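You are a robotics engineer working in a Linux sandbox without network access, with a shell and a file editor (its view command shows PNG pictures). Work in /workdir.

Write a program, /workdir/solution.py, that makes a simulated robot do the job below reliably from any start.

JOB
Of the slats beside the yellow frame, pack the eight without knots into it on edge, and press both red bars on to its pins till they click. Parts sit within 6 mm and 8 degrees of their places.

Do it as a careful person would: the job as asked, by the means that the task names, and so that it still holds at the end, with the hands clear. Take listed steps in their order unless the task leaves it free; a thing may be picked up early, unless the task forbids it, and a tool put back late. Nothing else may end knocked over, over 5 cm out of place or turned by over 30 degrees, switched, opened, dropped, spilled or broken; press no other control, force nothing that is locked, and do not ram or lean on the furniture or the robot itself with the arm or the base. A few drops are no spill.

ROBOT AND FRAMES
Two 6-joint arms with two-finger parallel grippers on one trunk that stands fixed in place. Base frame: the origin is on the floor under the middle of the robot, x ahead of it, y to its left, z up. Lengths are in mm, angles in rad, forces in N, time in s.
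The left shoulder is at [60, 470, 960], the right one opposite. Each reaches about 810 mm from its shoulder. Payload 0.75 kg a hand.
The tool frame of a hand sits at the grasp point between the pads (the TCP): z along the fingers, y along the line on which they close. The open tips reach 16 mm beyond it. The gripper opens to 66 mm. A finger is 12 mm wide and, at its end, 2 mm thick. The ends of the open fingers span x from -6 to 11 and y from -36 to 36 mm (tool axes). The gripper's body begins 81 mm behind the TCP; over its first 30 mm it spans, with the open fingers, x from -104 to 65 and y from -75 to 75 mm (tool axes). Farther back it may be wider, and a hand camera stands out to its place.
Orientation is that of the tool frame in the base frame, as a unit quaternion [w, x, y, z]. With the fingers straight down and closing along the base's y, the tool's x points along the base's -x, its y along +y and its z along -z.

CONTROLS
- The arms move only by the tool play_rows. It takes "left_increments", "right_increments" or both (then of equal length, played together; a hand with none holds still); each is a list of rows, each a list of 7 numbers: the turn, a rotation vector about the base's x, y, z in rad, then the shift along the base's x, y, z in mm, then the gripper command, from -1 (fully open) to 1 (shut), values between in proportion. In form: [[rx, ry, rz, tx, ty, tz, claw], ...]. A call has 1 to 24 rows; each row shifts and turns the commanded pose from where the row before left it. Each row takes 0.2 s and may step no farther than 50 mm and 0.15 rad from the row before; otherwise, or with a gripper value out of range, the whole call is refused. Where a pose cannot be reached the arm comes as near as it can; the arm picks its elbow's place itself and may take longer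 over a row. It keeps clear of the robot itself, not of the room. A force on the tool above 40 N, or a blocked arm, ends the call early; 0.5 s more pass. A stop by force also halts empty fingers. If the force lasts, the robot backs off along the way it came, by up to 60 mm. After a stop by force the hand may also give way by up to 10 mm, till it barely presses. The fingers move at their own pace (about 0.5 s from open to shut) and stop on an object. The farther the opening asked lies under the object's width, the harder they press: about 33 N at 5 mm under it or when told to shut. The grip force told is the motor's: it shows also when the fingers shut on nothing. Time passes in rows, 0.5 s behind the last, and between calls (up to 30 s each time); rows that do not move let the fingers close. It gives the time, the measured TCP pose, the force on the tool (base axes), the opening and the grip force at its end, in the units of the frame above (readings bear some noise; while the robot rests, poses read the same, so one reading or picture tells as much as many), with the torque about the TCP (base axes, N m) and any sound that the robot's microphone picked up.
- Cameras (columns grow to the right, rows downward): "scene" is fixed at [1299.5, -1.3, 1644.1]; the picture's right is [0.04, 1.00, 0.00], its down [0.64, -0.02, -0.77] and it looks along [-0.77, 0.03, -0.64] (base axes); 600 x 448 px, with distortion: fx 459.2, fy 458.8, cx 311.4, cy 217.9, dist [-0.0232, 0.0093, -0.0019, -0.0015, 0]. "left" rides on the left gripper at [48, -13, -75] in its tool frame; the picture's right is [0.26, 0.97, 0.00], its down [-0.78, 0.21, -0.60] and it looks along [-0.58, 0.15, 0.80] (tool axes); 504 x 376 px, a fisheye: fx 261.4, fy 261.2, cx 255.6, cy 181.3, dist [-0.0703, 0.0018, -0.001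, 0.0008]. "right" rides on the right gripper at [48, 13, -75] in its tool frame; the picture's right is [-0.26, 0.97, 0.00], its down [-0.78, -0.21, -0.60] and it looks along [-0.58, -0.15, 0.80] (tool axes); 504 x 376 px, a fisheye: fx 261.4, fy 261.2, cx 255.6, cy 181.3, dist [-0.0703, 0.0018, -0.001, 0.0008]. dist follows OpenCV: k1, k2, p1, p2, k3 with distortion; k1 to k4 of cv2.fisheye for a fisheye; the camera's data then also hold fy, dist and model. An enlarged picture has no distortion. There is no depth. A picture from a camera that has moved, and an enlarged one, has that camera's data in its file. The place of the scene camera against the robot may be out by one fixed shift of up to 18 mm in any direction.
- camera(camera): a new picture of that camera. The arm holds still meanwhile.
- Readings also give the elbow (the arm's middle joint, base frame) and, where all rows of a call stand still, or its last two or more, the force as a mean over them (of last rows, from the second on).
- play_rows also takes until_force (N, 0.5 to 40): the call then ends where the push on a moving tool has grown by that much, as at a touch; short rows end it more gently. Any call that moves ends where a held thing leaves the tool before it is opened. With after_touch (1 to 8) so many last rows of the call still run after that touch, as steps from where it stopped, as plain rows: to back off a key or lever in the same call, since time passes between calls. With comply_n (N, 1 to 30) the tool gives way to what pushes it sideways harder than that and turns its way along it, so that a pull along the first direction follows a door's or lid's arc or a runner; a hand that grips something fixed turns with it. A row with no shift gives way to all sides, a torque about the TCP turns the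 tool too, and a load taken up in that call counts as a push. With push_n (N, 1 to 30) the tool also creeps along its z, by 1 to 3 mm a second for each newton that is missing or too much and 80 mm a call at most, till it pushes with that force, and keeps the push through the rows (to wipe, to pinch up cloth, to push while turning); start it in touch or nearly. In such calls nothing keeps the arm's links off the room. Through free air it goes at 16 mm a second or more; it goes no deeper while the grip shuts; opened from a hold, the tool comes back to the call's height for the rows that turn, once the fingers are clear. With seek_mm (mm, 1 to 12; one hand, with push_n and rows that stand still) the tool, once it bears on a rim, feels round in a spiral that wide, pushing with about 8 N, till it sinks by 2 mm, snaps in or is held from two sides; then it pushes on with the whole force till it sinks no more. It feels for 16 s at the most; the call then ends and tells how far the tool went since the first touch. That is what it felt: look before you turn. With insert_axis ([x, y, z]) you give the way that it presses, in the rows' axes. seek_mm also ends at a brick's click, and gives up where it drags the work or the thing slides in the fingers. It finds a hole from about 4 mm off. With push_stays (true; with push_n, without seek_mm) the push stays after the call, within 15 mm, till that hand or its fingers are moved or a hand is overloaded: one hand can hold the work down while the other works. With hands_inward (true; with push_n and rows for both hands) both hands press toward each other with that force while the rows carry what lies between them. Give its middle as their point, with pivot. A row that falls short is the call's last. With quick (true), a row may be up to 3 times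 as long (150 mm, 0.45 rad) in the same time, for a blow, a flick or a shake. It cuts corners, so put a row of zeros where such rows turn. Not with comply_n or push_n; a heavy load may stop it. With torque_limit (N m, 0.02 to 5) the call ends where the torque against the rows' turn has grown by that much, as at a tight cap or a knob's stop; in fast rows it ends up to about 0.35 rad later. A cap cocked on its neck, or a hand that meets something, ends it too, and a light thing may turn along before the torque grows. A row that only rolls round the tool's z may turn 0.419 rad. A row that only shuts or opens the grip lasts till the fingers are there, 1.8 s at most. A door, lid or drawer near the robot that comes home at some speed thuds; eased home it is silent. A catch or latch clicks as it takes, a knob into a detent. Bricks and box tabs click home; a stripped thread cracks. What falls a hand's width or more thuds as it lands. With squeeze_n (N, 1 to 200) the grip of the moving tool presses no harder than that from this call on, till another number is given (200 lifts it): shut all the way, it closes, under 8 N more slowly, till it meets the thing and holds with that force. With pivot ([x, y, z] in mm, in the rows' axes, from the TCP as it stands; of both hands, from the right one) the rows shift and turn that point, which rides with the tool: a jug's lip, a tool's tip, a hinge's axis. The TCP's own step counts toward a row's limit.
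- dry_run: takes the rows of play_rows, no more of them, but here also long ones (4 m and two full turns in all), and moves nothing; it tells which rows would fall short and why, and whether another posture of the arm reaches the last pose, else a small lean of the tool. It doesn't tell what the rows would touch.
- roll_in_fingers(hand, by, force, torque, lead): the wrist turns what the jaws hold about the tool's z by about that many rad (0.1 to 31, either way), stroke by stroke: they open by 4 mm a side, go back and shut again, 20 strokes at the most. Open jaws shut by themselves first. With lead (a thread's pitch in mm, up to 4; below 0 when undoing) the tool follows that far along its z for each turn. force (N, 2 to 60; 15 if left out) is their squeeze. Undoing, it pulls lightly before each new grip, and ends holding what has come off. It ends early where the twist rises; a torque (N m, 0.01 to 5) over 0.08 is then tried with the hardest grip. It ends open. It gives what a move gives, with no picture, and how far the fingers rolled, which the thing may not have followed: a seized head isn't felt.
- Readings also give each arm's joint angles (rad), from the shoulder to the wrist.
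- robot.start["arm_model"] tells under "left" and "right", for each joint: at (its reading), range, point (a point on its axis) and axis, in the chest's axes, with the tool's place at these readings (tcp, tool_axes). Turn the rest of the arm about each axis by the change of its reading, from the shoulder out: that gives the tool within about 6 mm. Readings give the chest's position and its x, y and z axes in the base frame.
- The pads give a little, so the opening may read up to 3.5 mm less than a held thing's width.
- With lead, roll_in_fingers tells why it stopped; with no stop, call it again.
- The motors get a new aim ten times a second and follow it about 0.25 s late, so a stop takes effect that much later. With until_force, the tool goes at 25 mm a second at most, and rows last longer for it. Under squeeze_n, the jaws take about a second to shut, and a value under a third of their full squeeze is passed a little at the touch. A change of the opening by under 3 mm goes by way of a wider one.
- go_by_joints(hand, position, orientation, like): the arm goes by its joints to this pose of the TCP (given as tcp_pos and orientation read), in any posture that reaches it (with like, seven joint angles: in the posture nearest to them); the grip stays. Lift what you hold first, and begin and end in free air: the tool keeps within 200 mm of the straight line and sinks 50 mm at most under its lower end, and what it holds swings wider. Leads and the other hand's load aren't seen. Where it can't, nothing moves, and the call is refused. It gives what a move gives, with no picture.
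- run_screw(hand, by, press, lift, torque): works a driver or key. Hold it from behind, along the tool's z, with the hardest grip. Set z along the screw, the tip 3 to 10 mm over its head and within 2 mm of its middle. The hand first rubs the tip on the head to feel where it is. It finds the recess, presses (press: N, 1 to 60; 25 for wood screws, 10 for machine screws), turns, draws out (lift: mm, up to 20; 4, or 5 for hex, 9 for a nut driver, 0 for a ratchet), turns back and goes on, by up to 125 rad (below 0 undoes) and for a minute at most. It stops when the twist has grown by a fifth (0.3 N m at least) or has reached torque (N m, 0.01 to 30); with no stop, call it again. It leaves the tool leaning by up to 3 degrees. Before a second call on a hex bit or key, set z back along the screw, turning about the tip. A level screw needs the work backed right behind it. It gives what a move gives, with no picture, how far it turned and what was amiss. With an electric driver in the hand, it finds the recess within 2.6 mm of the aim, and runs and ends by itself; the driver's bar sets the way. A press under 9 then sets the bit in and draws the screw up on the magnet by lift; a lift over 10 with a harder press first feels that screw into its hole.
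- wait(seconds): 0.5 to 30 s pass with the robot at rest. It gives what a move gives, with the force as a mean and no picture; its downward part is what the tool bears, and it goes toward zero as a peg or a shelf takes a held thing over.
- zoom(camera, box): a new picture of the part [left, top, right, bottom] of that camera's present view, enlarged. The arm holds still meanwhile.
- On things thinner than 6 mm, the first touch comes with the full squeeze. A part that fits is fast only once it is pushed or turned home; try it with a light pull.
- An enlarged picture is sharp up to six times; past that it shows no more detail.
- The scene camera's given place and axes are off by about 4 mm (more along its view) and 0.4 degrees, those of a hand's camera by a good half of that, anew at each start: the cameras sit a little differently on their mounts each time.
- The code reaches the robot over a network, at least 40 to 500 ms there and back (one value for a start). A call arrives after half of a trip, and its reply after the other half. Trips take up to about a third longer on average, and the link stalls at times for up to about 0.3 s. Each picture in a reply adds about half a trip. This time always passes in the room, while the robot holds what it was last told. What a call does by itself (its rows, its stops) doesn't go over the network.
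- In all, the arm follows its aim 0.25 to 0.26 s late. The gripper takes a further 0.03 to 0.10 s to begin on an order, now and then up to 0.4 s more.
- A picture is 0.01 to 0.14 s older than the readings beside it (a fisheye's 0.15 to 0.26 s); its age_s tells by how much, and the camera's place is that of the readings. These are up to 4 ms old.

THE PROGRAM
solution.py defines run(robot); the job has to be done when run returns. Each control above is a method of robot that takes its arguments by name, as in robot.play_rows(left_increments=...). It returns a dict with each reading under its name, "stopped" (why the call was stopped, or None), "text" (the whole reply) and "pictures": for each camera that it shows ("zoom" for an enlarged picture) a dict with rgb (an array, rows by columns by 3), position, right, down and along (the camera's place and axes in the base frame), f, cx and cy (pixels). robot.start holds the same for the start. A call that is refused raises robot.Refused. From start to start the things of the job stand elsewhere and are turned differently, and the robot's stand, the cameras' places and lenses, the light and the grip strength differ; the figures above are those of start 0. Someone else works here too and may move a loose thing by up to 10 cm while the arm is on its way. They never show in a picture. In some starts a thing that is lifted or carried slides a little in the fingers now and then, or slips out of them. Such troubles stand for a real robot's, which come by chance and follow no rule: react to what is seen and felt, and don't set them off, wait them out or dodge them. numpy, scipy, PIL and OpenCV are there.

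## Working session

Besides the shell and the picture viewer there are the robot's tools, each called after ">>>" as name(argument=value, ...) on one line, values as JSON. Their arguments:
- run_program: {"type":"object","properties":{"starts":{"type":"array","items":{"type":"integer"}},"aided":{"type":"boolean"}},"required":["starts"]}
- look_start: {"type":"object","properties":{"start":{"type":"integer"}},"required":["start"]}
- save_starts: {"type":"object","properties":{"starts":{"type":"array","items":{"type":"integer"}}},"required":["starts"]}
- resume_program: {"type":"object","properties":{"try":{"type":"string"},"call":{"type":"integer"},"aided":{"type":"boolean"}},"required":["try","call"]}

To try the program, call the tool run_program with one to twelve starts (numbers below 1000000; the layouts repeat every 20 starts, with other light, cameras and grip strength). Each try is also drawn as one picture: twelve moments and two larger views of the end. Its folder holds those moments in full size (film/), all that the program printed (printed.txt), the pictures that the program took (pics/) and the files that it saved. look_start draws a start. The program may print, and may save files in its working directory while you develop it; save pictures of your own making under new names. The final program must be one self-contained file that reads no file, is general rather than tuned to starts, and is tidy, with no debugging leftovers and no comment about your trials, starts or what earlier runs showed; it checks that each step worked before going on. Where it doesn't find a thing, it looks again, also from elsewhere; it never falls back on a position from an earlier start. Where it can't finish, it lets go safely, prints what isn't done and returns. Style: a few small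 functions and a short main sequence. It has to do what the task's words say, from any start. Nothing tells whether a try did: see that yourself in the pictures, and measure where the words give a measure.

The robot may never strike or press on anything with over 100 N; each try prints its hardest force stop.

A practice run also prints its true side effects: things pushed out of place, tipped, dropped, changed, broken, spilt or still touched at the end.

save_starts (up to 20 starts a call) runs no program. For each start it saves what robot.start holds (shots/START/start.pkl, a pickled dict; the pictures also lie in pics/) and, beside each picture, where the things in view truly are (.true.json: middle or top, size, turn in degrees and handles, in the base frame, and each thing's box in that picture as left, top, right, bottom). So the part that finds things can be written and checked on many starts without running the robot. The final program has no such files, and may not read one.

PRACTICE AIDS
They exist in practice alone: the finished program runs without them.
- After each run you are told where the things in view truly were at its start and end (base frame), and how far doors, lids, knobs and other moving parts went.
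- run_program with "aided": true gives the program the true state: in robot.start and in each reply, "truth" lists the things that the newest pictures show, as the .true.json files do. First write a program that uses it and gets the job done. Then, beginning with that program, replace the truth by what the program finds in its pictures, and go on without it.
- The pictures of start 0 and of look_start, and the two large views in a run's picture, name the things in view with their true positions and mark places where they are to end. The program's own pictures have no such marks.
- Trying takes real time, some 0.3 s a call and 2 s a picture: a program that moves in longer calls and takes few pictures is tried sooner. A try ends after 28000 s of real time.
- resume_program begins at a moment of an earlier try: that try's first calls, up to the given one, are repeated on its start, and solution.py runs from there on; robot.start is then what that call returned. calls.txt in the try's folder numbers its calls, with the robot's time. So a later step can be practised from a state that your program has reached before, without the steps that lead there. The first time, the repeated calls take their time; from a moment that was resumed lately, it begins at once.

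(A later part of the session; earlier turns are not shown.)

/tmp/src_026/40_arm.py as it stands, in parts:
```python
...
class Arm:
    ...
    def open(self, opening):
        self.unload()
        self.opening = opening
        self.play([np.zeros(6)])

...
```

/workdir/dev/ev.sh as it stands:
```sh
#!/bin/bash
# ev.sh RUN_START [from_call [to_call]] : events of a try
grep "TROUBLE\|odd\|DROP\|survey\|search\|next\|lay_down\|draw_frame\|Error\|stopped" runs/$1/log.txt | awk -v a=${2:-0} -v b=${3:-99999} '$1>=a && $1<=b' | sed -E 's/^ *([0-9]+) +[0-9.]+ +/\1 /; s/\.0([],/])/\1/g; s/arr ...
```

>>> run_program(starts=[139,135,151,200,202,203,204,209,212,214,217,218])

```text
start 139: the program ran to its end; ended at 1848 s after 764 calls; force stops 0; side effects: none; picture: runs/026_start139/film.png
truly, at the start (base frame, mm): pack frame middle [517.0, 90.0, 840.0], turned -91.0 degrees; clean short slat middle [490.0, 220.0, 807.0], turned -5.0 degrees; clean short slat middle [586.0, 315.0, 807.0], turned -3.0 degrees; clean short slat middle [484.0, 474.0, 807.0], turned -5.0 degrees; clean short slat middle [477.0, 571.0, 807.0], turned 1.0 degrees; clean short slat middle [490.0, -47.0, 807.0], turned 1.0 degrees; clean short slat middle [486.0, -222.0, 807.0], turned -1.0 degrees; clean short slat middle [500.0, -297.0, 807.0], turned 3.0 degrees; clean short slat middle [502.0, -376.0, 807.0], turned 0.0 degrees; keeper bar middle [526.0, 644.0, 808.0], turned -169.0 degrees; keeper bar middle [524.0, -469.0, 808.0], turned -30.0 degrees; knotty short slat middle [503.0, -130.0, 807.0], turned 1.0 degrees; knotty short slat middle [504.0, 392.0, 807.0], turned 0.0 degrees
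truly, at the end (base frame, mm): pack frame middle [486.0, 156.0, 840.0], turned -89.0 degrees; clean short slat middle [488.0, 102.0, 841.0], turned -179.0 degrees; clean short slat middle [488.0, 117.0, 841.0], turned -179.0 degrees; clean short slat middle [487.0, 147.0, 841.0], turned 1.0 degrees; clean short slat middle [487.0, 162.0, 841.0], turned 1.0 degrees; clean short slat middle [487.0, 132.0, 841.0], turned 1.0 degrees; clean short slat middle [487.0, 177.0, 841.0], turned 1.0 degrees; clean short slat middle [487.0, 192.0, 841.0], turned 1.0 degrees; clean short slat middle [485.0, 208.0, 841.0], turned 1.0 degrees; keeper bar middle [554.0, 158.0, 875.0], turned 91.0 degrees; keeper bar middle [418.0, 155.0, 875.0], turned 91.0 degrees; knotty short slat middle [504.0, 392.0, 807.0], turned 0.0 degrees; knotty short slat middle [503.0, -130.0, 807.0], turned 1.0 degrees
truly, parts that move: meter on key slides from 0 (shut) to 2 (open) mm: -0 at the start, -0 to -0 on the way, -0 at the end
a part is not where it was expected

start 135: the program ran to its end; ended at 2083 s after 936 calls; force stops 0; side effects: none; picture: runs/026_start135/film.png
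truly, at the start (base frame, mm): pack frame middle [447.0, 38.0, 840.0], turned -88.0 degrees; clean short slat middle [490.0, 179.0, 807.0], turned -6.0 degrees; clean short slat middle [512.0, 265.0, 807.0], turned 4.0 degrees; clean short slat middle [487.0, 429.0, 807.0], turned -4.0 degrees; clean short slat middle [471.0, 515.0, 807.0], turned 3.0 degrees; clean short slat middle [474.0, -106.0, 807.0], turned 4.0 degrees; clean short slat middle [430.0, -266.0, 807.0], turned -5.0 degrees; clean short slat middle [427.0, -346.0, 807.0], turned -1.0 degrees; clean short slat middle [454.0, -433.0, 807.0], turned -6.0 degrees; keeper bar middle [451.0, 611.0, 808.0], turned 8.0 degrees; keeper bar middle [434.0, -546.0, 808.0], turned 28.0 degrees; knotty short slat middle [453.0, -180.0, 807.0], turned 1.0 degrees; meter on key middle [628.0, -220.0, 825.0], slid to -0.0 (shut 0.0, open 2.0); rubber stamp middle [630.0, -310.0, 839.0], turned -82.0 degrees; moisture meter middle [660.0, -220.0, 813.0], turned -90.0 degrees; ink pad middle [670.0, -420.0, 808.0], turned -90.0 degrees
truly, at the end (base frame, mm): pack frame middle [447.0, 38.0, 840.0], turned -88.0 degrees; clean short slat middle [450.0, -17.0, 841.0], turned 2.0 degrees; clean short slat middle [449.0, 13.0, 841.0], turned -178.0 degrees; clean short slat middle [447.0, 43.0, 841.0], turned 2.0 degrees; clean short slat middle [446.0, 73.0, 841.0], turned -178.0 degrees; clean short slat middle [449.0, -2.0, 841.0], turned -178.0 degrees; clean short slat middle [448.0, 28.0, 841.0], turned 2.0 degrees; clean short slat middle [448.0, 58.0, 841.0], turned 2.0 degrees; clean short slat middle [445.0, 89.0, 841.0], turned 2.0 degrees; keeper bar middle [515.0, 40.0, 875.0], turned 92.0 degrees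; keeper bar middle [379.0, 36.0, 875.0], turned -88.0 degrees; knotty short slat middle [453.0, 342.0, 807.0], turned 0.0 degrees; knotty short slat middle [453.0, -180.0, 807.0], turned 1.0 degrees; rubber stamp middle [630.0, -310.0, 839.0], turned -82.0 degrees
truly, parts that move: meter on key slides from 0 (shut) to 2 (open) mm: -0 at the start, -0 to -0 on the way, -0 at the end; gauge plunger slides from 0 (shut) to 40 (open) mm: -0 at the start, -0 to -0 on the way, -0 at the end
a part is not where it was expected
a part is not where it was expected
a part is not where it was expected
the right hand shut to 0 mm, not 50
a part slipped out of the left hand

start 151: the program ran to its end; ended at 1626 s after 770 calls; force stops 0; side effects: none; picture: runs/026_start151/film.png
truly, at the start (base frame, mm): pack frame middle [558.0, -13.0, 840.0], turned -90.0 degrees; clean short slat middle [590.0, 135.0, 807.0], turned -1.0 degrees; clean short slat middle [627.0, 218.0, 807.0], turned 2.0 degrees; clean short slat middle [576.0, 358.0, 807.0], turned 1.0 degrees; clean short slat middle [535.0, 449.0, 807.0], turned -1.0 degrees; clean short slat middle [596.0, -150.0, 807.0], turned 3.0 degrees; clean short slat middle [548.0, -317.0, 807.0], turned 4.0 degrees; clean short slat middle [547.0, -395.0, 807.0], turned -3.0 degrees; clean short slat middle [536.0, -471.0, 807.0], turned 0.0 degrees; keeper bar middle [506.0, 541.0, 808.0], turned -7.0 degrees; keeper bar middle [510.0, -601.0, 808.0], turned 66.0 degrees; knotty short slat middle [553.0, -230.0, 807.0], turned 1.0 degrees; knotty short slat middle [553.0, 292.0, 807.0], turned 0.0 degrees
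truly, at the end (base frame, mm): pack frame middle [529.0, -78.0, 840.0], turned -93.0 degrees; clean short slat middle [533.0, -54.0, 841.0], turned -3.0 degrees; clean short slat middle [529.0, -84.0, 841.0], turned -3.0 degrees; clean short slat middle [530.0, -114.0, 841.0], turned 177.0 degrees; clean short slat middle [527.0, -130.0, 841.0], turned -3.0 degrees; clean short slat middle [533.0, -24.0, 841.0], turned -3.0 degrees; clean short slat middle [534.0, -39.0, 841.0], turned 177.0 degrees; clean short slat middle [530.0, -69.0, 841.0], turned 177.0 degrees; clean short slat middle [530.0, -99.0, 841.0], turned -3.0 degrees; keeper bar middle [461.0, -75.0, 875.0], turned -93.0 degrees; keeper bar middle [596.0, -82.0, 875.0], turned 87.0 degrees; knotty short slat middle [553.0, 292.0, 807.0], turned 0.0 degrees; knotty short slat middle [553.0, -230.0, 807.0], turned 1.0 degrees
truly, parts that move: meter on key slides from 0 (shut) to 2 (open) mm: -0 at the start, -0 to -0 on the way, -0 at the end

start 200: the program ran to its end; ended at 1732 s after 740 calls; force stops 0; side effects: none; picture: runs/026_start200/film.png
truly, at the start (base frame, mm): pack frame middle [504.0, 97.0, 840.0], turned -95.0 degrees; clean short slat middle [560.0, 239.0, 807.0], turned -2.0 degrees; clean short slat middle [524.0, 321.0, 807.0], turned 1.0 degrees; clean short slat middle [541.0, 464.0, 807.0], turned -4.0 degrees; clean short slat middle [486.0, 554.0, 807.0], turned 1.0 degrees; clean short slat middle [480.0, -57.0, 807.0], turned -3.0 degrees; clean short slat middle [502.0, -218.0, 807.0], turned 4.0 degrees; clean short slat middle [505.0, -294.0, 807.0], turned 1.0 degrees; clean short slat middle [485.0, -380.0, 807.0],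 turned -10.0 degrees; keeper bar middle [454.0, 647.0, 808.0], turned -18.0 degrees; keeper bar middle [518.0, -496.0, 808.0], turned 10.0 degrees; knotty short slat middle [503.0, -130.0, 807.0], turned 1.0 degrees; meter on key middle [678.0, -170.0, 825.0], slid to -0.0 (shut 0.0, open 2.0); rubber stamp middle [680.0, -260.0, 839.0], turned -82.0 degrees; moisture meter middle [710.0, -170.0, 813.0], turned -90.0 degrees; ink pad middle [720.0, -370.0, 808.0], turned -90.0 degrees
truly, at the end (base frame, mm): pack frame middle [486.0, 159.0, 840.0], turned -98.0 degrees; clean short slat middle [481.0, 104.0, 841.0], turned 172.0 degrees; clean short slat middle [480.0, 120.0, 841.0], turned 172.0 degrees; clean short slat middle [487.0, 149.0, 841.0], turned -8.0 degrees; clean short slat middle [487.0, 164.0, 841.0], turned -8.0 degrees; clean short slat middle [482.0, 134.0, 841.0], turned -8.0 degrees; clean short slat middle [489.0, 179.0, 841.0], turned -8.0 degrees; clean short slat middle [492.0, 194.0, 841.0], turned -8.0 degrees; clean short slat middle [492.0, 209.0, 841.0], turned -8.0 degrees; keeper bar middle [554.0, 149.0, 875.0], turned 82.0 degrees; keeper bar middle [419.0, 168.0, 875.0], turned 82.0 degrees; knotty short slat middle [504.0, 392.0, 807.0], turned 0.0 degrees; knotty short slat middle [503.0, -130.0, 807.0], turned 1.0 degrees
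truly, parts that move: meter on key slides from 0 (shut) to 2 (open) mm: -0 at the start, -0 to -0 on the way, -0 at the end

start 202: the program ran to its end; ended at 1590 s after 798 calls; force stops 0; side effects: none; picture: runs/026_start202/film.png
truly, at the start (base frame, mm): pack frame middle [446.0, 91.0, 840.0], turned -91.0 degrees; clean short slat middle [488.0, 228.0, 807.0], turned 1.0 degrees; clean short slat middle [391.0, 311.0, 807.0], turned 2.0 degrees; clean short slat middle [388.0, 470.0, 807.0], turned -1.0 degrees; clean short slat middle [418.0, 560.0, 807.0], turned 8.0 degrees; clean short slat middle [432.0, -37.0, 807.0], turned -2.0 degrees; clean short slat middle [407.0, -207.0, 807.0], turned -5.0 degrees; clean short slat middle [393.0, -294.0, 807.0], turned 1.0 degrees; clean short slat middle [384.0, -403.0, 807.0], turned 2.0 degrees; keeper bar middle [391.0, 636.0, 808.0], turned -179.0 degrees; keeper bar middle [416.0, -518.0, 808.0], turned -4.0 degrees; knotty short slat middle [403.0, -130.0, 807.0], turned 1.0 degrees; meter on key middle [578.0, -170.0, 825.0], slid to -0.0 (shut 0.0, open 2.0); rubber stamp middle [580.0, -260.0, 839.0], turned -82.0 degrees; moisture meter middle [610.0, -170.0, 813.0], turned -90.0 degrees; knotty short slat middle [404.0, 392.0, 807.0], turned 0.0 degrees
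truly, at the end (base frame, mm): pack frame middle [446.0, 91.0, 840.0], turned -91.0 degrees; clean short slat middle [446.0, 37.0, 841.0], turned 179.0 degrees; clean short slat middle [446.0, 67.0, 841.0], turned -1.0 degrees; clean short slat middle [445.0, 97.0, 841.0], turned 179.0 degrees; clean short slat middle [445.0, 127.0, 841.0], turned -1.0 degrees; clean short slat middle [447.0, 52.0, 841.0], turned 179.0 degrees; clean short slat middle [446.0, 82.0, 841.0], turned -1.0 degrees; clean short slat middle [446.0, 112.0, 841.0], turned -1.0 degrees; clean short slat middle [446.0, 144.0, 841.0], turned -1.0 degrees; keeper bar middle [514.0, 90.0, 875.0], turned -91.0 degrees; keeper bar middle [378.0, 93.0, 875.0], turned -91.0 degrees; knotty short slat middle [404.0, 392.0, 807.0], turned 0.0 degrees; knotty short slat middle [403.0, -130.0, 807.0], turned 1.0 degrees; rubber stamp middle [580.0, -260.0, 839.0], turned -82.0 degrees; ink pad middle [620.0, -370.0, 808.0], turned -90.0 degrees; sanding block middle [600.0, -485.0, 815.0], turned -6.0 degrees
truly, parts that move: meter on key slides from 0 (shut) to 2 (open) mm: -0 at the start, -0 to -0 on the way, -0 at the end; gauge plunger slides from 0 (shut) to 40 (open) mm: -0 at the start, -0 to -0 on the way, -0 at the end
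a part slipped out of the right hand
a part slipped out of the right hand

start 203: the program ran to its end; ended at 1821 s after 870 calls; force stops 0; side effects: none; picture: runs/026_start203/film.png
truly, at the start (base frame, mm): pack frame middle [514.0, 32.0, 840.0], turned -92.0 degrees; clean short slat middle [547.0, 175.0, 807.0], turned -8.0 degrees; clean short slat middle [538.0, 261.0, 807.0], turned -2.0 degrees; clean short slat middle [506.0, 412.0, 807.0], turned -1.0 degrees; clean short slat middle [515.0, 504.0, 807.0], turned 5.0 degrees; clean short slat middle [536.0, -104.0, 807.0], turned -4.0 degrees; clean short slat middle [520.0, -268.0, 807.0], turned -1.0 degrees; clean short slat middle [485.0, -353.0, 807.0], turned 0.0 degrees; clean short slat middle [504.0, -434.0, 807.0], turned 1.0 degrees; keeper bar middle [570.0, 573.0, 808.0], turned -2.0 degrees; keeper bar middle [489.0, -562.0, 808.0], turned -64.0 degrees; knotty short slat middle [503.0, -180.0, 807.0], turned 1.0 degrees; knotty short slat middle [503.0, 342.0, 807.0], turned 0.0 degrees
truly, at the end (base frame, mm): pack frame middle [500.0, 120.0, 840.0], turned -96.0 degrees; clean short slat middle [496.0, 65.0, 841.0], turned 174.0 degrees; clean short slat middle [497.0, 80.0, 841.0], turned 174.0 degrees; clean short slat middle [499.0, 110.0, 841.0], turned -6.0 degrees; clean short slat middle [503.0, 125.0, 841.0], turned -6.0 degrees; clean short slat middle [498.0, 95.0, 841.0], turned -6.0 degrees; clean short slat middle [504.0, 140.0, 841.0], turned -6.0 degrees; clean short slat middle [505.0, 155.0, 841.0], turned -6.0 degrees; clean short slat middle [508.0, 172.0, 841.0], turned -6.0 degrees; keeper bar middle [568.0, 112.0, 875.0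], turned -96.0 degrees; keeper bar middle [433.0, 127.0, 875.0], turned 84.0 degrees; knotty short slat middle [503.0, 342.0, 807.0], turned 0.0 degrees; knotty short slat middle [503.0, -180.0, 807.0], turned 1.0 degrees
truly, parts that move: meter on key slides from 0 (shut) to 2 (open) mm: -0 at the start, -0 to -0 on the way, -0 at the end
a part slipped out of the left hand
a part is not where it was expected
a part slipped out of the left hand

start 204: the program ran to its end; ended at 1654 s after 732 calls; force stops 0; side effects: none; picture: runs/026_start204/film.png
truly, at the start (base frame, mm): pack frame middle [359.0, 75.0, 840.0], turned -91.0 degrees; clean short slat middle [396.0, 208.0, 807.0], turned 3.0 degrees; clean short slat middle [361.0, 294.0, 807.0], turned 4.0 degrees; clean short slat middle [328.0, 487.0, 807.0], turned -2.0 degrees; clean short slat middle [355.0, 556.0, 807.0], turned 0.0 degrees; clean short slat middle [387.0, -51.0, 807.0], turned -3.0 degrees; clean short slat middle [354.0, -223.0, 807.0], turned -2.0 degrees; clean short slat middle [333.0, -296.0, 807.0], turned 1.0 degrees; clean short slat middle [345.0, -366.0, 807.0], turned 0.0 degrees; keeper bar middle [388.0, 658.0, 808.0], turned -28.0 degrees; keeper bar middle [334.0, -490.0, 808.0], turned 84.0 degrees; knotty short slat middle [353.0, -130.0, 807.0], turned 1.0 degrees; knotty short slat middle [354.0, 392.0, 807.0], turned 0.0 degrees; meter on key middle [528.0, -170.0, 825.0], slid to -0.0 (shut 0.0, open 2.0); rubber stamp middle [530.0, -260.0, 839.0], turned -82.0 degrees; moisture meter middle [560.0, -170.0, 813.0], turned -90.0 degrees
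truly, at the end (base frame, mm): pack frame middle [306.0, 73.0, 840.0], turned -90.0 degrees; clean short slat middle [306.0, 19.0, 841.0], turned 180.0 degrees; clean short slat middle [307.0, 50.0, 841.0], turned 180.0 degrees; clean short slat middle [306.0, 80.0, 841.0], turned 180.0 degrees; clean short slat middle [306.0, 111.0, 841.0], turned 180.0 degrees; clean short slat middle [307.0, 35.0, 841.0], turned 180.0 degrees; clean short slat middle [309.0, 65.0, 841.0], turned 0.0 degrees; clean short slat middle [309.0, 95.0, 841.0], turned 0.0 degrees; clean short slat middle [307.0, 127.0, 841.0], turned 0.0 degrees; keeper bar middle [374.0, 73.0, 875.0], turned 90.0 degrees; keeper bar middle [238.0, 74.0, 875.0], turned 90.0 degrees; knotty short slat middle [354.0, 392.0, 807.0], turned 0.0 degrees; knotty short slat middle [353.0, -130.0, 807.0], turned 1.0 degrees; rubber stamp middle [530.0, -260.0, 839.0], turned -82.0 degrees; ink pad middle [570.0, -370.0, 808.0], turned -90.0 degrees; sanding block middle [550.0, -485.0, 815.0], turned -6.0 degrees
truly, parts that move: meter on key slides from 0 (shut) to 2 (open) mm: -0 at the start, -0 to -0 on the way, -0 at the end
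a part is not where it was expected

start 209: the program ran to its end; ended at 1443 s after 696 calls; force stops 0; side effects: none; picture: runs/026_start209/film.png
truly, at the start (base frame, mm): pack frame middle [462.0, 82.0, 840.0], turned -93.0 degrees; clean short slat middle [480.0, 213.0, 807.0], turned 1.0 degrees; clean short slat middle [457.0, 305.0, 807.0], turned 171.0 degrees; clean short slat middle [465.0, 477.0, 807.0], turned 6.0 degrees; clean short slat middle [468.0, 557.0, 807.0], turned 2.0 degrees; clean short slat middle [472.0, -56.0, 807.0], turned -3.0 degrees; clean short slat middle [443.0, -209.0, 807.0], turned -4.0 degrees; clean short slat middle [467.0, -290.0, 807.0], turned 0.0 degrees; clean short slat middle [433.0, -368.0, 807.0], turned -3.0 degrees; keeper bar middle [422.0, 641.0, 808.0], turned 161.0 degrees; keeper bar middle [433.0, -495.0, 808.0], turned 42.0 degrees; knotty short slat middle [453.0, -130.0, 807.0], turned 1.0 degrees; meter on key middle [628.0, -170.0, 825.0], slid to -0.0 (shut 0.0, open 2.0); knotty short slat middle [453.0, 392.0, 807.0], turned 0.0 degrees; rubber stamp middle [630.0, -260.0, 839.0], turned -82.0 degrees; moisture meter middle [660.0, -170.0, 813.0], turned -90.0 degrees
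truly, at the end (base frame, mm): pack frame middle [462.0, 82.0, 840.0], turned -93.0 degrees; clean short slat middle [461.0, 27.0, 841.0], turned -3.0 degrees; clean short slat middle [463.0, 57.0, 841.0], turned 177.0 degrees; clean short slat middle [463.0, 87.0, 841.0], turned -3.0 degrees; clean short slat middle [466.0, 117.0, 841.0], turned -3.0 degrees; clean short slat middle [460.0, 42.0, 841.0], turned -3.0 degrees; clean short slat middle [462.0, 72.0, 841.0], turned -3.0 degrees; clean short slat middle [464.0, 102.0, 841.0], turned -3.0 degrees; clean short slat middle [465.0, 135.0, 841.0], turned -3.0 degrees; keeper bar middle [530.0, 78.0, 875.0], turned -93.0 degrees; keeper bar middle [394.0, 86.0, 875.0], turned 87.0 degrees; knotty short slat middle [453.0, 392.0, 807.0], turned 0.0 degrees; knotty short slat middle [453.0, -130.0, 807.0], turned 1.0 degrees
truly, parts that move: meter on key slides from 0 (shut) to 2 (open) mm: -0 at the start, -0 to -0 on the way, -0 at the end

start 212: the program ran to its end; ended at 1857 s after 765 calls; force stops 0; side effects: none; picture: runs/026_start212/film.png
truly, at the start (base frame, mm): pack frame middle [458.0, -12.0, 840.0], turned 91.0 degrees; clean short slat middle [426.0, 122.0, 807.0], turned 6.0 degrees; clean short slat middle [453.0, 213.0, 807.0], turned -3.0 degrees; clean short slat middle [388.0, 383.0, 807.0], turned 2.0 degrees; clean short slat middle [410.0, 462.0, 807.0], turned -5.0 degrees; clean short slat middle [381.0, -155.0, 807.0], turned -1.0 degrees; clean short slat middle [405.0, -304.0, 807.0], turned -3.0 degrees; clean short slat middle [397.0, -393.0, 807.0], turned 7.0 degrees; clean short slat middle [390.0, -490.0, 807.0], turned -1.0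 degrees; keeper bar middle [459.0, 555.0, 808.0], turned -18.0 degrees; keeper bar middle [336.0, -609.0, 808.0], turned -58.0 degrees; knotty short slat middle [403.0, -230.0, 807.0], turned 1.0 degrees; knotty short slat middle [403.0, 292.0, 807.0], turned 0.0 degrees; meter on key middle [578.0, -270.0, 825.0], slid to -0.0 (shut 0.0, open 2.0); rubber stamp middle [580.0, -360.0, 839.0], turned -82.0 degrees; moisture meter middle [610.0, -270.0, 813.0], turned -90.0 degrees
truly, at the end (base frame, mm): pack frame middle [395.0, -107.0, 840.0], turned 93.0 degrees; clean short slat middle [394.0, -98.0, 841.0], turned 3.0 degrees; clean short slat middle [394.0, -113.0, 841.0], turned 3.0 degrees; clean short slat middle [397.0, -143.0, 841.0], turned 3.0 degrees; clean short slat middle [399.0, -159.0, 841.0], turned 3.0 degrees; clean short slat middle [394.0, -52.0, 841.0], turned 3.0 degrees; clean short slat middle [393.0, -68.0, 841.0], turned -177.0 degrees; clean short slat middle [394.0, -83.0, 841.0], turned -177.0 degrees; clean short slat middle [396.0, -128.0, 841.0], turned -177.0 degrees; keeper bar middle [327.0, -110.0, 875.0], turned -87.0 degrees; keeper bar middle [462.0, -103.0, 875.0], turned -87.0 degrees; knotty short slat middle [403.0, 292.0, 807.0], turned 0.0 degrees; knotty short slat middle [403.0, -230.0, 807.0], turned 1.0 degrees; rubber stamp middle [580.0, -360.0, 839.0], turned -82.0 degrees; meter on key middle [578.0, -270.0, 825.0], slid to -0.0 (shut 0.0, open 2.0); ink pad middle [620.0, -470.0, 808.0], turned -90.0 degrees
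truly, parts that move: meter on key slides from 0 (shut) to 2 (open) mm: -0 at the start, -0 to -0 on the way, -0 at the end
a part is not where it was expected

start 214: the program ran to its end; ended at 2014 s after 840 calls; force stops 2, the hardest at 51 N; side effects: none; picture: runs/026_start214/film.png
truly, at the start (base frame, mm): pack frame middle [553.0, 90.0, 840.0], turned -92.0 degrees; clean short slat middle [590.0, 228.0, 807.0], turned -8.0 degrees; clean short slat middle [516.0, 320.0, 807.0], turned -2.0 degrees; clean short slat middle [518.0, 478.0, 807.0], turned 0.0 degrees; clean short slat middle [524.0, 549.0, 807.0], turned -2.0 degrees; clean short slat middle [490.0, -55.0, 807.0], turned -3.0 degrees; clean short slat middle [509.0, -214.0, 807.0], turned -6.0 degrees; clean short slat middle [504.0, -301.0, 807.0], turned -3.0 degrees; clean short slat middle [514.0, -377.0, 807.0], turned 0.0 degrees; keeper bar middle [458.0, 650.0, 808.0], turned -13.0 degrees; keeper bar middle [501.0, -518.0, 808.0], turned 147.0 degrees; knotty short slat middle [503.0, -130.0, 807.0], turned 1.0 degrees; meter on key middle [678.0, -170.0, 825.0], slid to -0.0 (shut 0.0, open 2.0); knotty short slat middle [503.0, 392.0, 807.0], turned 0.0 degrees; rubber stamp middle [680.0, -260.0, 839.0], turned -82.0 degrees; moisture meter middle [710.0, -170.0, 813.0], turned -90.0 degrees
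truly, at the end (base frame, mm): pack frame middle [506.0, 164.0, 840.0], turned -84.0 degrees; clean short slat middle [512.0, 110.0, 841.0], turned -174.0 degrees; clean short slat middle [510.0, 124.0, 841.0], turned -174.0 degrees; clean short slat middle [507.0, 154.0, 841.0], turned 6.0 degrees; clean short slat middle [507.0, 169.0, 841.0], turned -174.0 degrees; clean short slat middle [509.0, 139.0, 841.0], turned 6.0 degrees; clean short slat middle [507.0, 184.0, 841.0], turned 6.0 degrees; clean short slat middle [505.0, 199.0, 841.0], turned 6.0 degrees; clean short slat middle [521.0, -384.0, 807.0], turned 3.0 degrees; keeper bar middle [458.0, 650.0, 808.0], turned -13.0 degrees; keeper bar middle [501.0, -518.0, 808.0], turned 147.0 degrees; knotty short slat middle [503.0, 392.0, 807.0], turned 0.0 degrees; knotty short slat middle [503.0, -130.0, 807.0], turned 1.0 degrees
truly, parts that move: meter on key slides from 0 (shut) to 2 (open) mm: -0 at the start, -0 to -0 on the way, -0 at the end
a part is not where it was expected
a part is not where it was expected
the right arm was stopped: stopped in row 6 (right hand): the force on the tool passed its limit at 51 N (the readings are from after the stop); the commanded pose is now the measured one
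the right hand shut to 25 mm, not 50
the right hand shut to 0 mm, not 50
the right hand shut to 0 mm, not 50
the right hand shut to 0 mm, not 50
Not done: only 7 of 8 slats are packed and 0 of 2 bars are on.

start 217: the program ran to its end; ended at 1577 s after 745 calls; force stops 0; side effects: none; picture: runs/026_start217/film.png
truly, at the start (base frame, mm): pack frame middle [514.0, 26.0, 840.0], turned 88.0 degrees; clean short slat middle [447.0, 184.0, 807.0], turned 0.0 degrees; clean short slat middle [414.0, 273.0, 807.0], turned 1.0 degrees; clean short slat middle [394.0, 410.0, 807.0], turned 0.0 degrees; clean short slat middle [404.0, 495.0, 807.0], turned -1.0 degrees; clean short slat middle [385.0, -104.0, 807.0], turned 4.0 degrees; clean short slat middle [385.0, -256.0, 807.0], turned 3.0 degrees; clean short slat middle [377.0, -334.0, 807.0], turned 0.0 degrees; clean short slat middle [387.0, -421.0, 807.0], turned -8.0 degrees; keeper bar middle [362.0, 584.0, 808.0], turned -14.0 degrees; keeper bar middle [375.0, -549.0, 808.0], turned -139.0 degrees; knotty short slat middle [403.0, -180.0, 807.0], turned 1.0 degrees; meter on key middle [578.0, -220.0, 825.0], slid to -0.0 (shut 0.0, open 2.0); rubber stamp middle [580.0, -310.0, 839.0], turned -82.0 degrees; moisture meter middle [610.0, -220.0, 813.0], turned -90.0 degrees; knotty short slat middle [403.0, 342.0, 807.0], turned 0.0 degrees
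truly, at the end (base frame, mm): pack frame middle [431.0, 138.0, 840.0], turned 91.0 degrees; clean short slat middle [431.0, 83.0, 841.0], turned 1.0 degrees; clean short slat middle [434.0, 98.0, 841.0], turned -179.0 degrees; clean short slat middle [431.0, 113.0, 841.0], turned -179.0 degrees; clean short slat middle [430.0, 143.0, 841.0], turned -179.0 degrees; clean short slat middle [433.0, 128.0, 841.0], turned 1.0 degrees; clean short slat middle [431.0, 158.0, 841.0], turned 1.0 degrees; clean short slat middle [430.0, 173.0, 841.0], turned 1.0 degrees; clean short slat middle [430.0, 189.0, 841.0], turned 1.0 degrees; keeper bar middle [499.0, 139.0, 875.0], turned 91.0 degrees; keeper bar middle [363.0, 137.0, 875.0], turned 91.0 degrees; knotty short slat middle [403.0, 342.0, 807.0], turned 0.0 degrees; knotty short slat middle [403.0, -180.0, 807.0], turned 1.0 degrees; rubber stamp middle [580.0, -310.0, 839.0], turned -82.0 degrees; ink pad middle [620.0, -420.0, 808.0], turned -90.0 degrees; meter on key middle [578.0, -220.0, 825.0], slid to -0.0 (shut 0.0, open 2.0)
truly, parts that move: meter on key slides from 0 (shut) to 2 (open) mm: -0 at the start, -0 to -0 on the way, -0 at the end

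start 218: the program ran to its end; ended at 1714 s after 818 calls; force stops 0; side effects: none; picture: runs/026_start218/film.png
truly, at the start (base frame, mm): pack frame middle [448.0, 99.0, 840.0], turned -89.0 degrees; clean short slat middle [503.0, 237.0, 807.0], turned 1.0 degrees; clean short slat middle [551.0, 316.0, 807.0], turned 176.0 degrees; clean short slat middle [430.0, 474.0, 807.0], turned 2.0 degrees; clean short slat middle [447.0, 548.0, 807.0], turned -1.0 degrees; clean short slat middle [510.0, -41.0, 807.0], turned -10.0 degrees; clean short slat middle [443.0, -202.0, 807.0], turned -3.0 degrees; clean short slat middle [433.0, -305.0, 807.0], turned 3.0 degrees; clean short slat middle [437.0, -419.0, 807.0], turned 5.0 degrees; keeper bar middle [517.0, 681.0, 808.0], turned -171.0 degrees; keeper bar middle [404.0, -534.0, 808.0], turned 25.0 degrees; knotty short slat middle [453.0, -130.0, 807.0], turned 1.0 degrees; knotty short slat middle [453.0, 392.0, 807.0], turned 0.0 degrees; meter on key middle [628.0, -170.0, 825.0], slid to -0.0 (shut 0.0, open 2.0); rubber stamp middle [630.0, -260.0, 839.0], turned -82.0 degrees; moisture meter middle [660.0, -170.0, 813.0], turned -90.0 degrees
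truly, at the end (base frame, mm): pack frame middle [448.0, 99.0, 840.0], turned -89.0 degrees; clean short slat middle [450.0, 45.0, 841.0], turned 1.0 degrees; clean short slat middle [449.0, 75.0, 841.0], turned -179.0 degrees; clean short slat middle [449.0, 105.0, 841.0], turned 1.0 degrees; clean short slat middle [449.0, 120.0, 841.0], turned 1.0 degrees; clean short slat middle [449.0, 60.0, 841.0], turned 1.0 degrees; clean short slat middle [449.0, 90.0, 841.0], turned 1.0 degrees; clean short slat middle [449.0, 135.0, 841.0], turned 1.0 degrees; clean short slat middle [448.0, 151.0, 841.0], turned 1.0 degrees; keeper bar middle [516.0, 101.0, 875.0], turned 91.0 degrees; keeper bar middle [380.0, 98.0, 875.0], turned -89.0 degrees; knotty short slat middle [453.0, 392.0, 807.0], turned 0.0 degrees; knotty short slat middle [453.0, -130.0, 807.0], turned 1.0 degrees
truly, parts that move: meter on key slides from 0 (shut) to 2 (open) mm: -0 at the start, -0 to -0 on the way, -0 at the end
a part is not where it was expected
a part is not where it was expected
```

```bash
cd /workdir; cat /tmp/t31.txt | tail -40; for s in 214 135; do echo "--- $s"; dev/ev.sh 026_start$s; done
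```

```text
--- 214
37 survey [8, 2, 2] [543.3 96.7 813.6] -1.8
37 next slat [580.7 235.6 820.9] -8 0 
68 == draw_frame_near 0 [-40. 80.] 11
73 look012 draw_frame_near l 363/397 410/472 ends 65/68 cam [-0.2 0. -0.1 -0.1 -1.2 0.6] frame[ 0. -0. 0. -0. 0. -0.]
87 look013 draw_frame_near l 349/400 399/509 ends 79/89 cam [ 0. 0.1 4.2 1.6 2.7 -0.2] frame[ 0. -0. -4.2 -6.5 -5.6 0.2]
141 next slat [506.4 328.5 821.1] -2 0 
226 next slat [481.1 -50.1 820.8] -3 0 
293 next slat [507.1 488.8 821.1] 1 0 
388 next slat [513.7 560.2 821.1] -1 0 
472 next slat [ 500.4 -209.6 820.7] -6 0 
538 next slat [ 495.6 -297.4 820.7] -3 0 
601 next slat [ 506.5 -372.9 820.8] 0 0 
613 TROUBLE pick a part is not where it was expected
634 survey [1, 2, 2] [497. 170.9 813.5] 5.5
634 next slat [ 507.2 -370.4 820.7] -1 0 
641 TROUBLE pick a part is not where it was expected
s-368:0 666 survey [1, 2, 2] [497. 171. 813.5] 5.5
666 next slat [ 507.2 -370.4 820.7] -1 0 
679 REPLY play_rows ['stops so far: 1, the hardest at 51 N', 'stopped in row 6 (right hand): the force on the tool passed its limit at 51 N (t']
679 TROUBLE pick the right arm was stopped: stopped in row 6 (right hand): the force on the tool passed its limit at 51 N (the readings are from after the stop); the comm
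s-368:0 704 survey [1, 2, 2] [496.9 171. 813.4] 5.5
704 next slat [ 508.6 -370.9 820.6] -1 0 
716 REPLY play_rows ['stops so far: 2, the hardest at 51 N', 'stopped in row 1 (right hand): the force on the tool passed its limit at 41 N (t']
716 TROUBLE pick the right hand shut to 25 mm, not 50
s-367:0 741 survey [1, 2, 2] [496.9 171.1 813.4] 5.5
741 next slat [ 518.9 -381.4 820.6] 5 0 
753 TROUBLE pick the right hand shut to 0 mm, not 50
s-379:0 778 survey [1, 2, 2] [496.9 171. 813.4] 5.4
778 next slat [ 518.9 -381.4 820.6] 5 0 
791 TROUBLE pick the right hand shut to 0 mm, not 50
s-379:0 816 survey [1, 2, 2] [496.9 171. 813.4] 5.5
816 next slat [ 524. -385.8 820.6] 5 0 
831 TROUBLE pick the right hand shut to 0 mm, not 50
--- 135
37 survey [8, 2, 2] [437.3 42.6 797.4] 2.0
37 next slat [479.7 184.5 804.7] -5 0 
122 next slat [ 465.5 -102.4 804.7] 4 0 
191 next slat [502.1 270.6 804.8] 5 0 
284 next slat [ 422.3 -262.8 804.6] -5 0 
350 next slat [475.7 435.6 804.8] -3 0 
432 next slat [ 419.8 -342.9 804.6] 0 0 
453 TROUBLE hand_over a part is not where it was expected ('r', ([ 532. , -120.1, 920.8]))
467 survey [2, 2, 2] [437.2 42.8 797.2] 2.1
467 next slat [ 414.5 -343.3 900.3] -1 1 held
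473 TROUBLE hand_over a part is not where it was expected ('r', ([ 531. , -124.7, 921.1]))
480 == lay_down 5 right
s-303:27 504 survey [3, 2, 2] [437.2 42.8 797.3] 2.1
504 next slat [ 451.1 -304.6 805.2] 179 1 
527 TROUBLE hand_over a part is not where it was expected ('r', ([ 532. , -124.6, 920.5]))
534 == lay_down 5 right
s-299:7 558 survey [3, 2, 2] [437.2 42.7 797.3] 2.1
558 next slat [ 453. -298.1 802. ] 0 0 
570 TROUBLE pick the right hand shut to 0 mm, not 50
s-297:5 595 survey [3, 2, 2] [437.2 42.7 797.3] 2.1
595 next slat [ 450.8 -287.2 800.9] -4 2 
661 next slat [460. 521.7 804.6] 4 0 
676 REPLY play_rows ['stopped in row 10 (left hand): the held thing left the tool; the commanded pose ']
676 TROUBLE hand_over a part slipped out of the left hand
697 survey [2, 2, 2] [437.1 42.7 797.3] 2.1
697 next slat [468.7 543. 804.9] 29 0 
786 next slat [ 447.3 -430. 804.5] -5 0 
845 next bar [439.5 618.3 805.4] 9 0 
882 next bar [ 428.1 -544. 805.1] 28 0 
```

```bash
cd /workdir; awk '$1>=595 && $1<=720' runs/026_start214/log.txt | cut -c1-230; ps aux | grep t31 | head -3
```

```text
 595 1275.6   move l [-0.1  0.3  0.   0.2  0.3 -0.4] F [10.1 -4.3 -3.2] w 0.0
 596 1278.5   move l [ 0.1  0.1 -0.4  1.7 -0.6  1.1] F [ 2. -1. -5.] w 0.0
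 597 1279.7   open l 66.0 [ 0.3 -0.1  0.3  0.5  0.9  1.1]
 599 1279.7 look086 close_up l 116/118 90/91 191/197 212/257 41/41 186/211 ends 56/57 64/69 67/77 cam [ 0.6  0.1  0.1 -1.  -0.1  1.9] slat[-0.8  0.1 -0.1  1.1 -0.1  0.1] frame[-0. -0.  0. -0. -0. -0.] pack[-0.  -0.   0.4 -0.3  0.7
 599 1279.7      in frame [ 2.5 35.4 40.1] [-0.8  0.1 -0.1]
 601 1289.5 next slat [ 506.5 -372.9  820.8] 0 0 
 601 1289.5 == pack 7
 601 1289.5 == pick 7 right
 605 1302.5 look087 pick try3/4 r 112/114 167/173 ends 75/83 cam [  3.1   0.4   0.1   1.4 -11.4   2.6] slat[-0.1 -0.2 -0.2 -0.9  2.1 -4.2]
 606 1308.1   move r [ 0.2  0.4 -0.2 -0.9 -0.2 -0.4] F [ 1.3 -0.7  3.7] w 59.1
 608 1308.1 look088 pick try3/4 r 51/120 127/142 ends 39/67 cam [-1.1 -2.4 -0.9  5.5 -2.6 18.1] slat[-0.4  0.6  0.4 -3.7  2.  -4.5]
 610 1313.6   settle r 2 [ 0.2 -0.2 -0.2  0.7  0.2  0.1]
 611 1315.5   move r [ 0.3 -0.9  1.4  2.1 -0.2 15.8] F [-12.9  -5.   35.2] w 58.5
 613 1315.5 look089 pick try0/4 r 14/81 112/125 ends 35/60 cam [-0.5  0.3  1.2  1.1 -0.8  0.2] slat[0. 0. 0. 0. 0. 0.]
 613 1315.5 TROUBLE pick a part is not where it was expected
 615 1318.2   open l 66.0 [ 0.1  0.1 -0.1 -1.7  0.6 -0.5]
 617 1322.1   open r 64.1 [ 0.1  0.1  0.5  0.  -1.6  0.6]
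 634 1341.5 survey [1, 2, 2] [497.  170.9 813.5] 5.5
 634 1341.5 next slat [ 507.2 -370.4  820.7] -1 0 
 634 1341.5 == pack 7
 634 1341.5 == pick 7 right
 638 1385.6 look090 pick try3/4 r 104/108 165/172 ends 72/82 cam [ 3.1  1.5  0.2 -0.5 -9.9 -9.9] slat[-0.1 -0.2 -0.2 -0.9  2.  -4. ]
 639 1390.5   move r [-0.  -0.6 -0.4  2.6 -0.3  1.8] F [-7.  -2.1  0. ] w 59.0
 641 1390.5 look091 pick try0/4 r 25/128 128/137 ends 43/65 cam [-0.7 -0.2  0.1  2.   2.7  2.5] slat[0. 0. 0. 0. 0. 0.]
 641 1390.5 TROUBLE pick a part is not where it was expected
 643 1393.8   open l 66.0 [-0.1 -0.2 -0.1  1.5 -1.   1.9]
 645 1397.2   open r 65.3 [0.  0.  0.  0.5 0.3 0. ]
 665 1455.0 search -368 0
 666 1455.0 survey [1, 2, 2] [497.  171.  813.5] 5.5
 666 1455.0 next slat [ 507.2 -370.4  820.7] -1 0 
 666 1455.0 == pack 7
 666 1455.0 == pick 7 right
 670 1498.5 look092 pick try3/4 r 126/130 168/182 ends 73/90 cam [ 2.7 -0.2  0.4  3.9 -8.4  0.6] slat[-0.1 -0.2 -0.2 -0.9  2.1 -4.1]
 671 1504.5   move r [ 0.1  0.  -0.1 -0.   0.8  0.7] F [ 0.  -0.9  2.9] w 59.1
 673 1504.5 look093 pick try0/4 r 56/71 167/172 ends 55/74 cam [ 0.3 -0.5  0.7 -1.8  4.3  2.9] slat[-0.1  0.1  0.1 -0.4  0.6 -1.4]
 678 1513.3   settle r 5 [ 0.  -0.4  0.1  2.2  1.1  2.2]
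 679 1515.1 REPLY play_rows ['stops so far: 1, the hardest at 51 N', 'stopped in row 6 (right hand): the force on the tool passed its limit at 51 N (t']
 679 1515.1 TROUBLE pick the right arm was stopped: stopped in row 6 (right hand): the force on the tool passed its limit at 51 N (the readings are from after the stop); the commanded pose is now the measured one
 681 1516.3 REPLY play_rows ['stops so far: 1, the hardest at 51 N']
 681 1516.3   open l 66.0 [ 0.3  0.2 -0.  -0.1  0.8 -0.5]
 682 1518.3 REPLY play_rows ['stops so far: 1, the hardest at 51 N']
 683 1519.2 REPLY play_rows ['stops so far: 1, the hardest at 51 N']
 683 1519.2   open r 65.5 [ 0.1 -0.1 -0.1  0.6 -0.2  0.3]
 684 1521.3 REPLY play_rows ['stops so far: 1, the hardest at 51 N']
 685 1522.4 REPLY go_by_joints ['stops so far: 1, the hardest at 51 N']
 686 1524.7 REPLY play_rows ['stops so far: 1, the hardest at 51 N']
 687 1526.0 REPLY go_by_joints ['stops so far: 1, the hardest at 51 N']
 688 1531.5 REPLY play_rows ['stops so far: 1, the hardest at 51 N']
 689 1536.2 REPLY play_rows ['stops so far: 1, the hardest at 51 N']
 690 1537.7 REPLY play_rows ['stops so far: 1, the hardest at 51 N']
 691 1539.2 REPLY play_rows ['stops so far: 1, the hardest at 51 N']
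 700 1580.7 REPLY play_rows ['stops so far: 1, the hardest at 51 N']
 703 1585.5 REPLY play_rows ['stops so far: 1, the hardest at 51 N']
 703 1585.5 search -368 0
 704 1585.5 survey [1, 2, 2] [496.9 171.  813.4] 5.5
 704 1585.5 next slat [ 508.6 -370.9  820.6] -1 0 
 704 1585.5 == pack 7
 704 1585.5 == pick 7 right
 705 1624.1 REPLY play_rows ['stops so far: 1, the hardest at 51 N']
 706 1629.0 REPLY play_rows ['stops so far: 1, the hardest at 51 N']
 708 1629.0 look094 pick try3/4 r 36/68 173/181 ends 50/84 cam [0.5 0.8 1.5 7.  2.  7.6] slat[-0.1 -0.2 -0.2 -1.   2.1 -4.3]
 709 1634.5 REPLY play_rows ['stops so far: 1, the hardest at 51 N']
 709 1634.5   move r [ 0.1 -0.2 -0.1 -0.1 -0.5  1. ] F [ 8.1  2.2 -2.2] w 58.5
 711 1634.5 look095 pick try0/4 r 57/68 150/155 ends 53/69 cam [-1.9 -0.4 -0.1 -6.6  3.3 -1.8] slat[-0.1  0.1  0.1 -0.3  0.5 -1. ]
 712 1638.8 REPLY play_rows ['stops so far: 1, the hardest at 51 N']
 712 1638.8   settle r 1 [ 0.1  0.1 -0.1 -0.1  0.4  0.7]
 713 1640.7 REPLY play_rows ['stops so far: 1, the hardest at 51 N']
 713 1640.7   move r [ 0.3 -1.6 -1.   4.1  1.2 14.9] F [-7.  -0.1 37.1] w 59.0
 715 1640.7 look096 pick try3/4 r 61/66 120/135 ends 36/56 cam [-4.6 -0.1 -0.1 -4.4  6.2 -2.3] slat[-0.4  0.5  0.1  0.8  1.4 -2.8]
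 716 1644.0 REPLY play_rows ['stops so far: 2, the hardest at 51 N', 'stopped in row 1 (right hand): the force on the tool passed its limit at 41 N (t']
 716 1644.0   shut r 25.3 0.1 [ 0.7 -1.3  0.9  5.1  4.5  1.7]
 716 1644.0 TROUBLE pick the right hand shut to 25 mm, not 50
 718 1645.1 REPLY play_rows ['stops so far: 2, the hardest at 51 N']
 718 1645.1   open l 66.0 [ 0.  -0.2 -0.1  1.7 -0.9  1.2]
 719 1647.2 REPLY play_rows ['stops so far: 2, the hardest at 51 N']
 720 1648.2 REPLY play_rows ['stops so far: 2, the hardest at 51 N']
 720 1648.2   open r 31.4 [-0.1 -0.1 -0.   0.3 -0.5  0.2]
```

```bash
cd /workdir/runs/026_start214; python -c "
from PIL import Image
ims=[Image.open(f'look{n:03d}.jpg') for n in (87,88,89)]
W=Image.new('RGB',(max(i.width for i in ims),sum(i.height for i in ims)));o=0
for i in ims: W.paste(i,(0,o));o+=i.height
W.save('/tmp/m.png');print(W.size)"; grep "pick" log.txt | grep look | cut -c1-170
```

```text
(1104, 1341)
  41  128.5 look007 pick l 69/77 103/158 ends 63/76 cam [-0.   0.2  0.2 -1.6  0.6 -0.7] slat[-0.  -0.  -0.2  0.2  0.1 -0.1]
  44  131.6 look008 pick l 66/73 89/142 ends 50/61 cam [ 0.   0.   0.1 -0.1  0.9  0. ] slat[-0. -0. -0. -0. -0.  0.]
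  48  136.0 look009 pick l 59/69 83/128 ends 46/56 cam [-0.  -0.  -0.   0.3  0.4  0.1] slat[-0.   0.   0.1 -0.   0.  -0. ]
 145  339.9 look021 pick l 91/98 121/165 ends 68/83 cam [ 0.1  0.1  0.2 -0.3  0.6 -0.3] slat[-0.  -0.1 -0.1  0.1  0.1  0.1]
 148  343.0 look022 pick l 87/91 121/153 ends 65/78 cam [ 0.1 -0.   0.2  0.3  0.4 -0.1] slat[-0.1 -0.  -0.1 -0.   0.1 -0. ]
 152  347.2 look023 pick try0/4 l 78/88 112/135 ends 56/69 cam [ 0.  -0.1  0.1  0.4  0.   0.4] slat[-0.   0.  -0.1 -0.   0.3 -0.1]
 230  523.8 look033 pick try3/4 r 112/116 158/186 ends 83/92 cam [ 0.7  0.3  0.1 -0.6 -4.8  0.9] slat[-0.3  0.  -0.3 -0.7  2.5 -2.4]
 233  528.2 look034 pick r 75/104 150/178 ends 72/83 cam [ 0.5 -0.2 -0.2 -0.5 -0.9  0.8] slat[-0.3  0.1  0.2 -0.1  0.4 -0.8]
 237  532.5 look035 pick r 64/70 112/149 ends 49/60 cam [ 0.  -0.1 -0.1  0.1  0.4  0.3] slat[-0.1  0.1  0.2 -0.1  0.  -0.2]
 297  658.8 look043 pick l 87/95 163/190 ends 79/95 cam [-0.1 -0.1  0.2  0.4 -1.8 -1.9] slat[-0.1 -0.  -0.2  0.4 -0.5  0.5]
 300  661.7 look044 pick l 84/91 169/180 ends 78/91 cam [-0.1 -0.  -0.1 -0.2 -0.2 -0.3] slat[-0.1 -0.   0.1  0.   0.1  0. ]
 308  670.1 look045 pick l 79/86 155/165 ends 74/87 cam [-0.  -0.   0.1 -0.1 -0.   0.2] slat[-0.1 -0.  -0.  -0.   0.1 -0. ]
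 392  842.6 look055 pick try3/4 l 86/93 165/189 ends 83/95 cam [ 0.4  0.1  0.4 -2.2  0.9 -2.1] slat[-0.5  0.  -0.2  0.4 -0.4  0.7]
 395  847.3 look056 pick l 85/91 170/181 ends 80/92 cam [ 0.1 -0.1  0.1 -0.4 -0.  -0.2] slat[-0.2  0.  -0.   0.   0.   0.1]
 400  852.6 look057 pick l 76/86 156/166 ends 78/88 cam [ 0.  -0.2 -0.   0.1 -0.   0.9] slat[-0.1  0.   0.1 -0.   0.1 -0.1]
 476 1021.4 look067 pick try3/4 r 95/99 180/187 ends 83/94 cam [ 0.2  0.2  0.4 -0.1 -5.1  4.3] slat[-0.3 -0.1 -0.1 -0.9  2.5 -3.5]
 479 1027.1 look068 pick r 67/76 168/172 ends 65/78 cam [ 0.1 -0.3 -0.1 -0.5 -0.2  0.8] slat[-0.2  0.1  0.2 -0.2  0.6 -0.9]
 486 1034.4 look069 pick r 62/70 128/133 ends 47/57 cam [-0.  -0.1  0.1  0.1  0.3  0.2] slat[-0.1  0.1  0.  -0.3  0.2 -0.3]
 542 1162.3 look077 pick try3/4 r 111/114 160/172 ends 73/82 cam [ 0.7  0.1 -0.   1.4 -6.7  4.6] slat[-0.2 -0.1 -0.2 -1.3  2.5 -4.3]
 545 1167.5 look078 pick r 80/84 141/154 ends 64/76 cam [-0.  -0.3 -0.1 -0.1  0.3  1. ] slat[-0.1  0.1  0.1 -0.2  0.4 -0.9]
 549 1171.7 look079 pick try0/4 r 71/78 116/123 ends 45/56 cam [-0.1  0.2 -0.1  0.5  0.2  0.2] slat[-0.1  0.1  0.1 -0.1  0.2 -0.4]
 605 1302.5 look087 pick try3/4 r 112/114 167/173 ends 75/83 cam [  3.1   0.4   0.1   1.4 -11.4   2.6] slat[-0.1 -0.2 -0.2 -0.9  2.1 -4.2]
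 608 1308.1 look088 pick try3/4 r 51/120 127/142 ends 39/67 cam [-1.1 -2.4 -0.9  5.5 -2.6 18.1] slat[-0.4  0.6  0.4 -3.7  2.  -4.5]
 613 1315.5 look089 pick try0/4 r 14/81 112/125 ends 35/60 cam [-0.5  0.3  1.2  1.1 -0.8  0.2] slat[0. 0. 0. 0. 0. 0.]
 638 1385.6 look090 pick try3/4 r 104/108 165/172 ends 72/82 cam [ 3.1  1.5  0.2 -0.5 -9.9 -9.9] slat[-0.1 -0.2 -0.2 -0.9  2.  -4. ]
 641 1390.5 look091 pick try0/4 r 25/128 128/137 ends 43/65 cam [-0.7 -0.2  0.1  2.   2.7  2.5] slat[0. 0. 0. 0. 0. 0.]
 670 1498.5 look092 pick try3/4 r 126/130 168/182 ends 73/90 cam [ 2.7 -0.2  0.4  3.9 -8.4  0.6] slat[-0.1 -0.2 -0.2 -0.9  2.1 -4.1]
 673 1504.5 look093 pick try0/4 r 56/71 167/172 ends 55/74 cam [ 0.3 -0.5  0.7 -1.8  4.3  2.9] slat[-0.1  0.1  0.1 -0.4  0.6 -1.4]
 708 1629.0 look094 pick try3/4 r 36/68 173/181 ends 50/84 cam [0.5 0.8 1.5 7.  2.  7.6] slat[-0.1 -0.2 -0.2 -1.   2.1 -4.3]
 711 1634.5 look095 pick try0/4 r 57/68 150/155 ends 53/69 cam [-1.9 -0.4 -0.1 -6.6  3.3 -1.8] slat[-0.1  0.1  0.1 -0.3  0.5 -1. ]
 715 1640.7 look096 pick try3/4 r 61/66 120/135 ends 36/56 cam [-4.6 -0.1 -0.1 -4.4  6.2 -2.3] slat[-0.4  0.5  0.1  0.8  1.4 -2.8]
 745 1744.6 look097 pick try3/4 r 108/109 138/158 ends 86/95 cam [-6.4 17.4  0.4  3.5 16.3 -0.4] slat[-0.  -0.2 -0.1 -0.5  2.2 -3.9]
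 748 1750.8 look098 pick r 94/98 132/153 ends 63/76 cam [-2.6  0.4  0.3  3.8  5.3 -5.4] slat[-0.  -0.1 -0.  -0.3  0.3 -0.8]
 752 1757.0 look099 pick try0/4 r 122/125 106/119 ends 64/80 cam [ 0.2  1.2  0.1  0.9 -0.2 -0.2] slat[-0.   0.1  0.1 -0.2  0.3 -0.8]
 782 1864.6 look100 pick try3/4 r 140/157 142/161 ends 71/98 cam [ 2.3  0.4 -0.1  1.8 -3.8  8.9] slat[ 0.  -0.2 -0.1 -0.9  2.5 -4.7]
 785 1871.3 look101 pick r 108/113 131/147 ends 64/77 cam [-1.  -0.2  0.1 -0.5  2.1 -0.8] slat[-0.1 -0.1 -0.  -0.2  0.2 -0.5]
 790 1876.6 look102 pick try0/4 r 67/94 93/104 ends 47/60 cam [-0.7 -0.2 -0.1 -0.1  0.8  0.1] slat[-0.1 -0.   0.   0.   0.1 -0.1]
 819 1978.6 look103 pick try3/4 r 175/176 135/170 ends 79/107 cam [ -3.4   0.2  -0.    0.5 -10.6   6.7] slat[-0.1  0.  -0.1 -2.2  1.  -1.7]
 822 1984.5 look104 pick r 174/174 128/155 ends 89/107 cam [-1.8 -0.   0.1  1.4  7.9  2. ] slat[ 0.   0.   0.1 -0.1  0.3 -0.4]
 830 1994.0 look105 pick try0/4 r 183/200 89/116 ends 75/93 cam [-1.   0.1  0.   0.9  1.6  2.9] slat[ 0.1 -0.   0.  -0.   0.5 -1.2]
```

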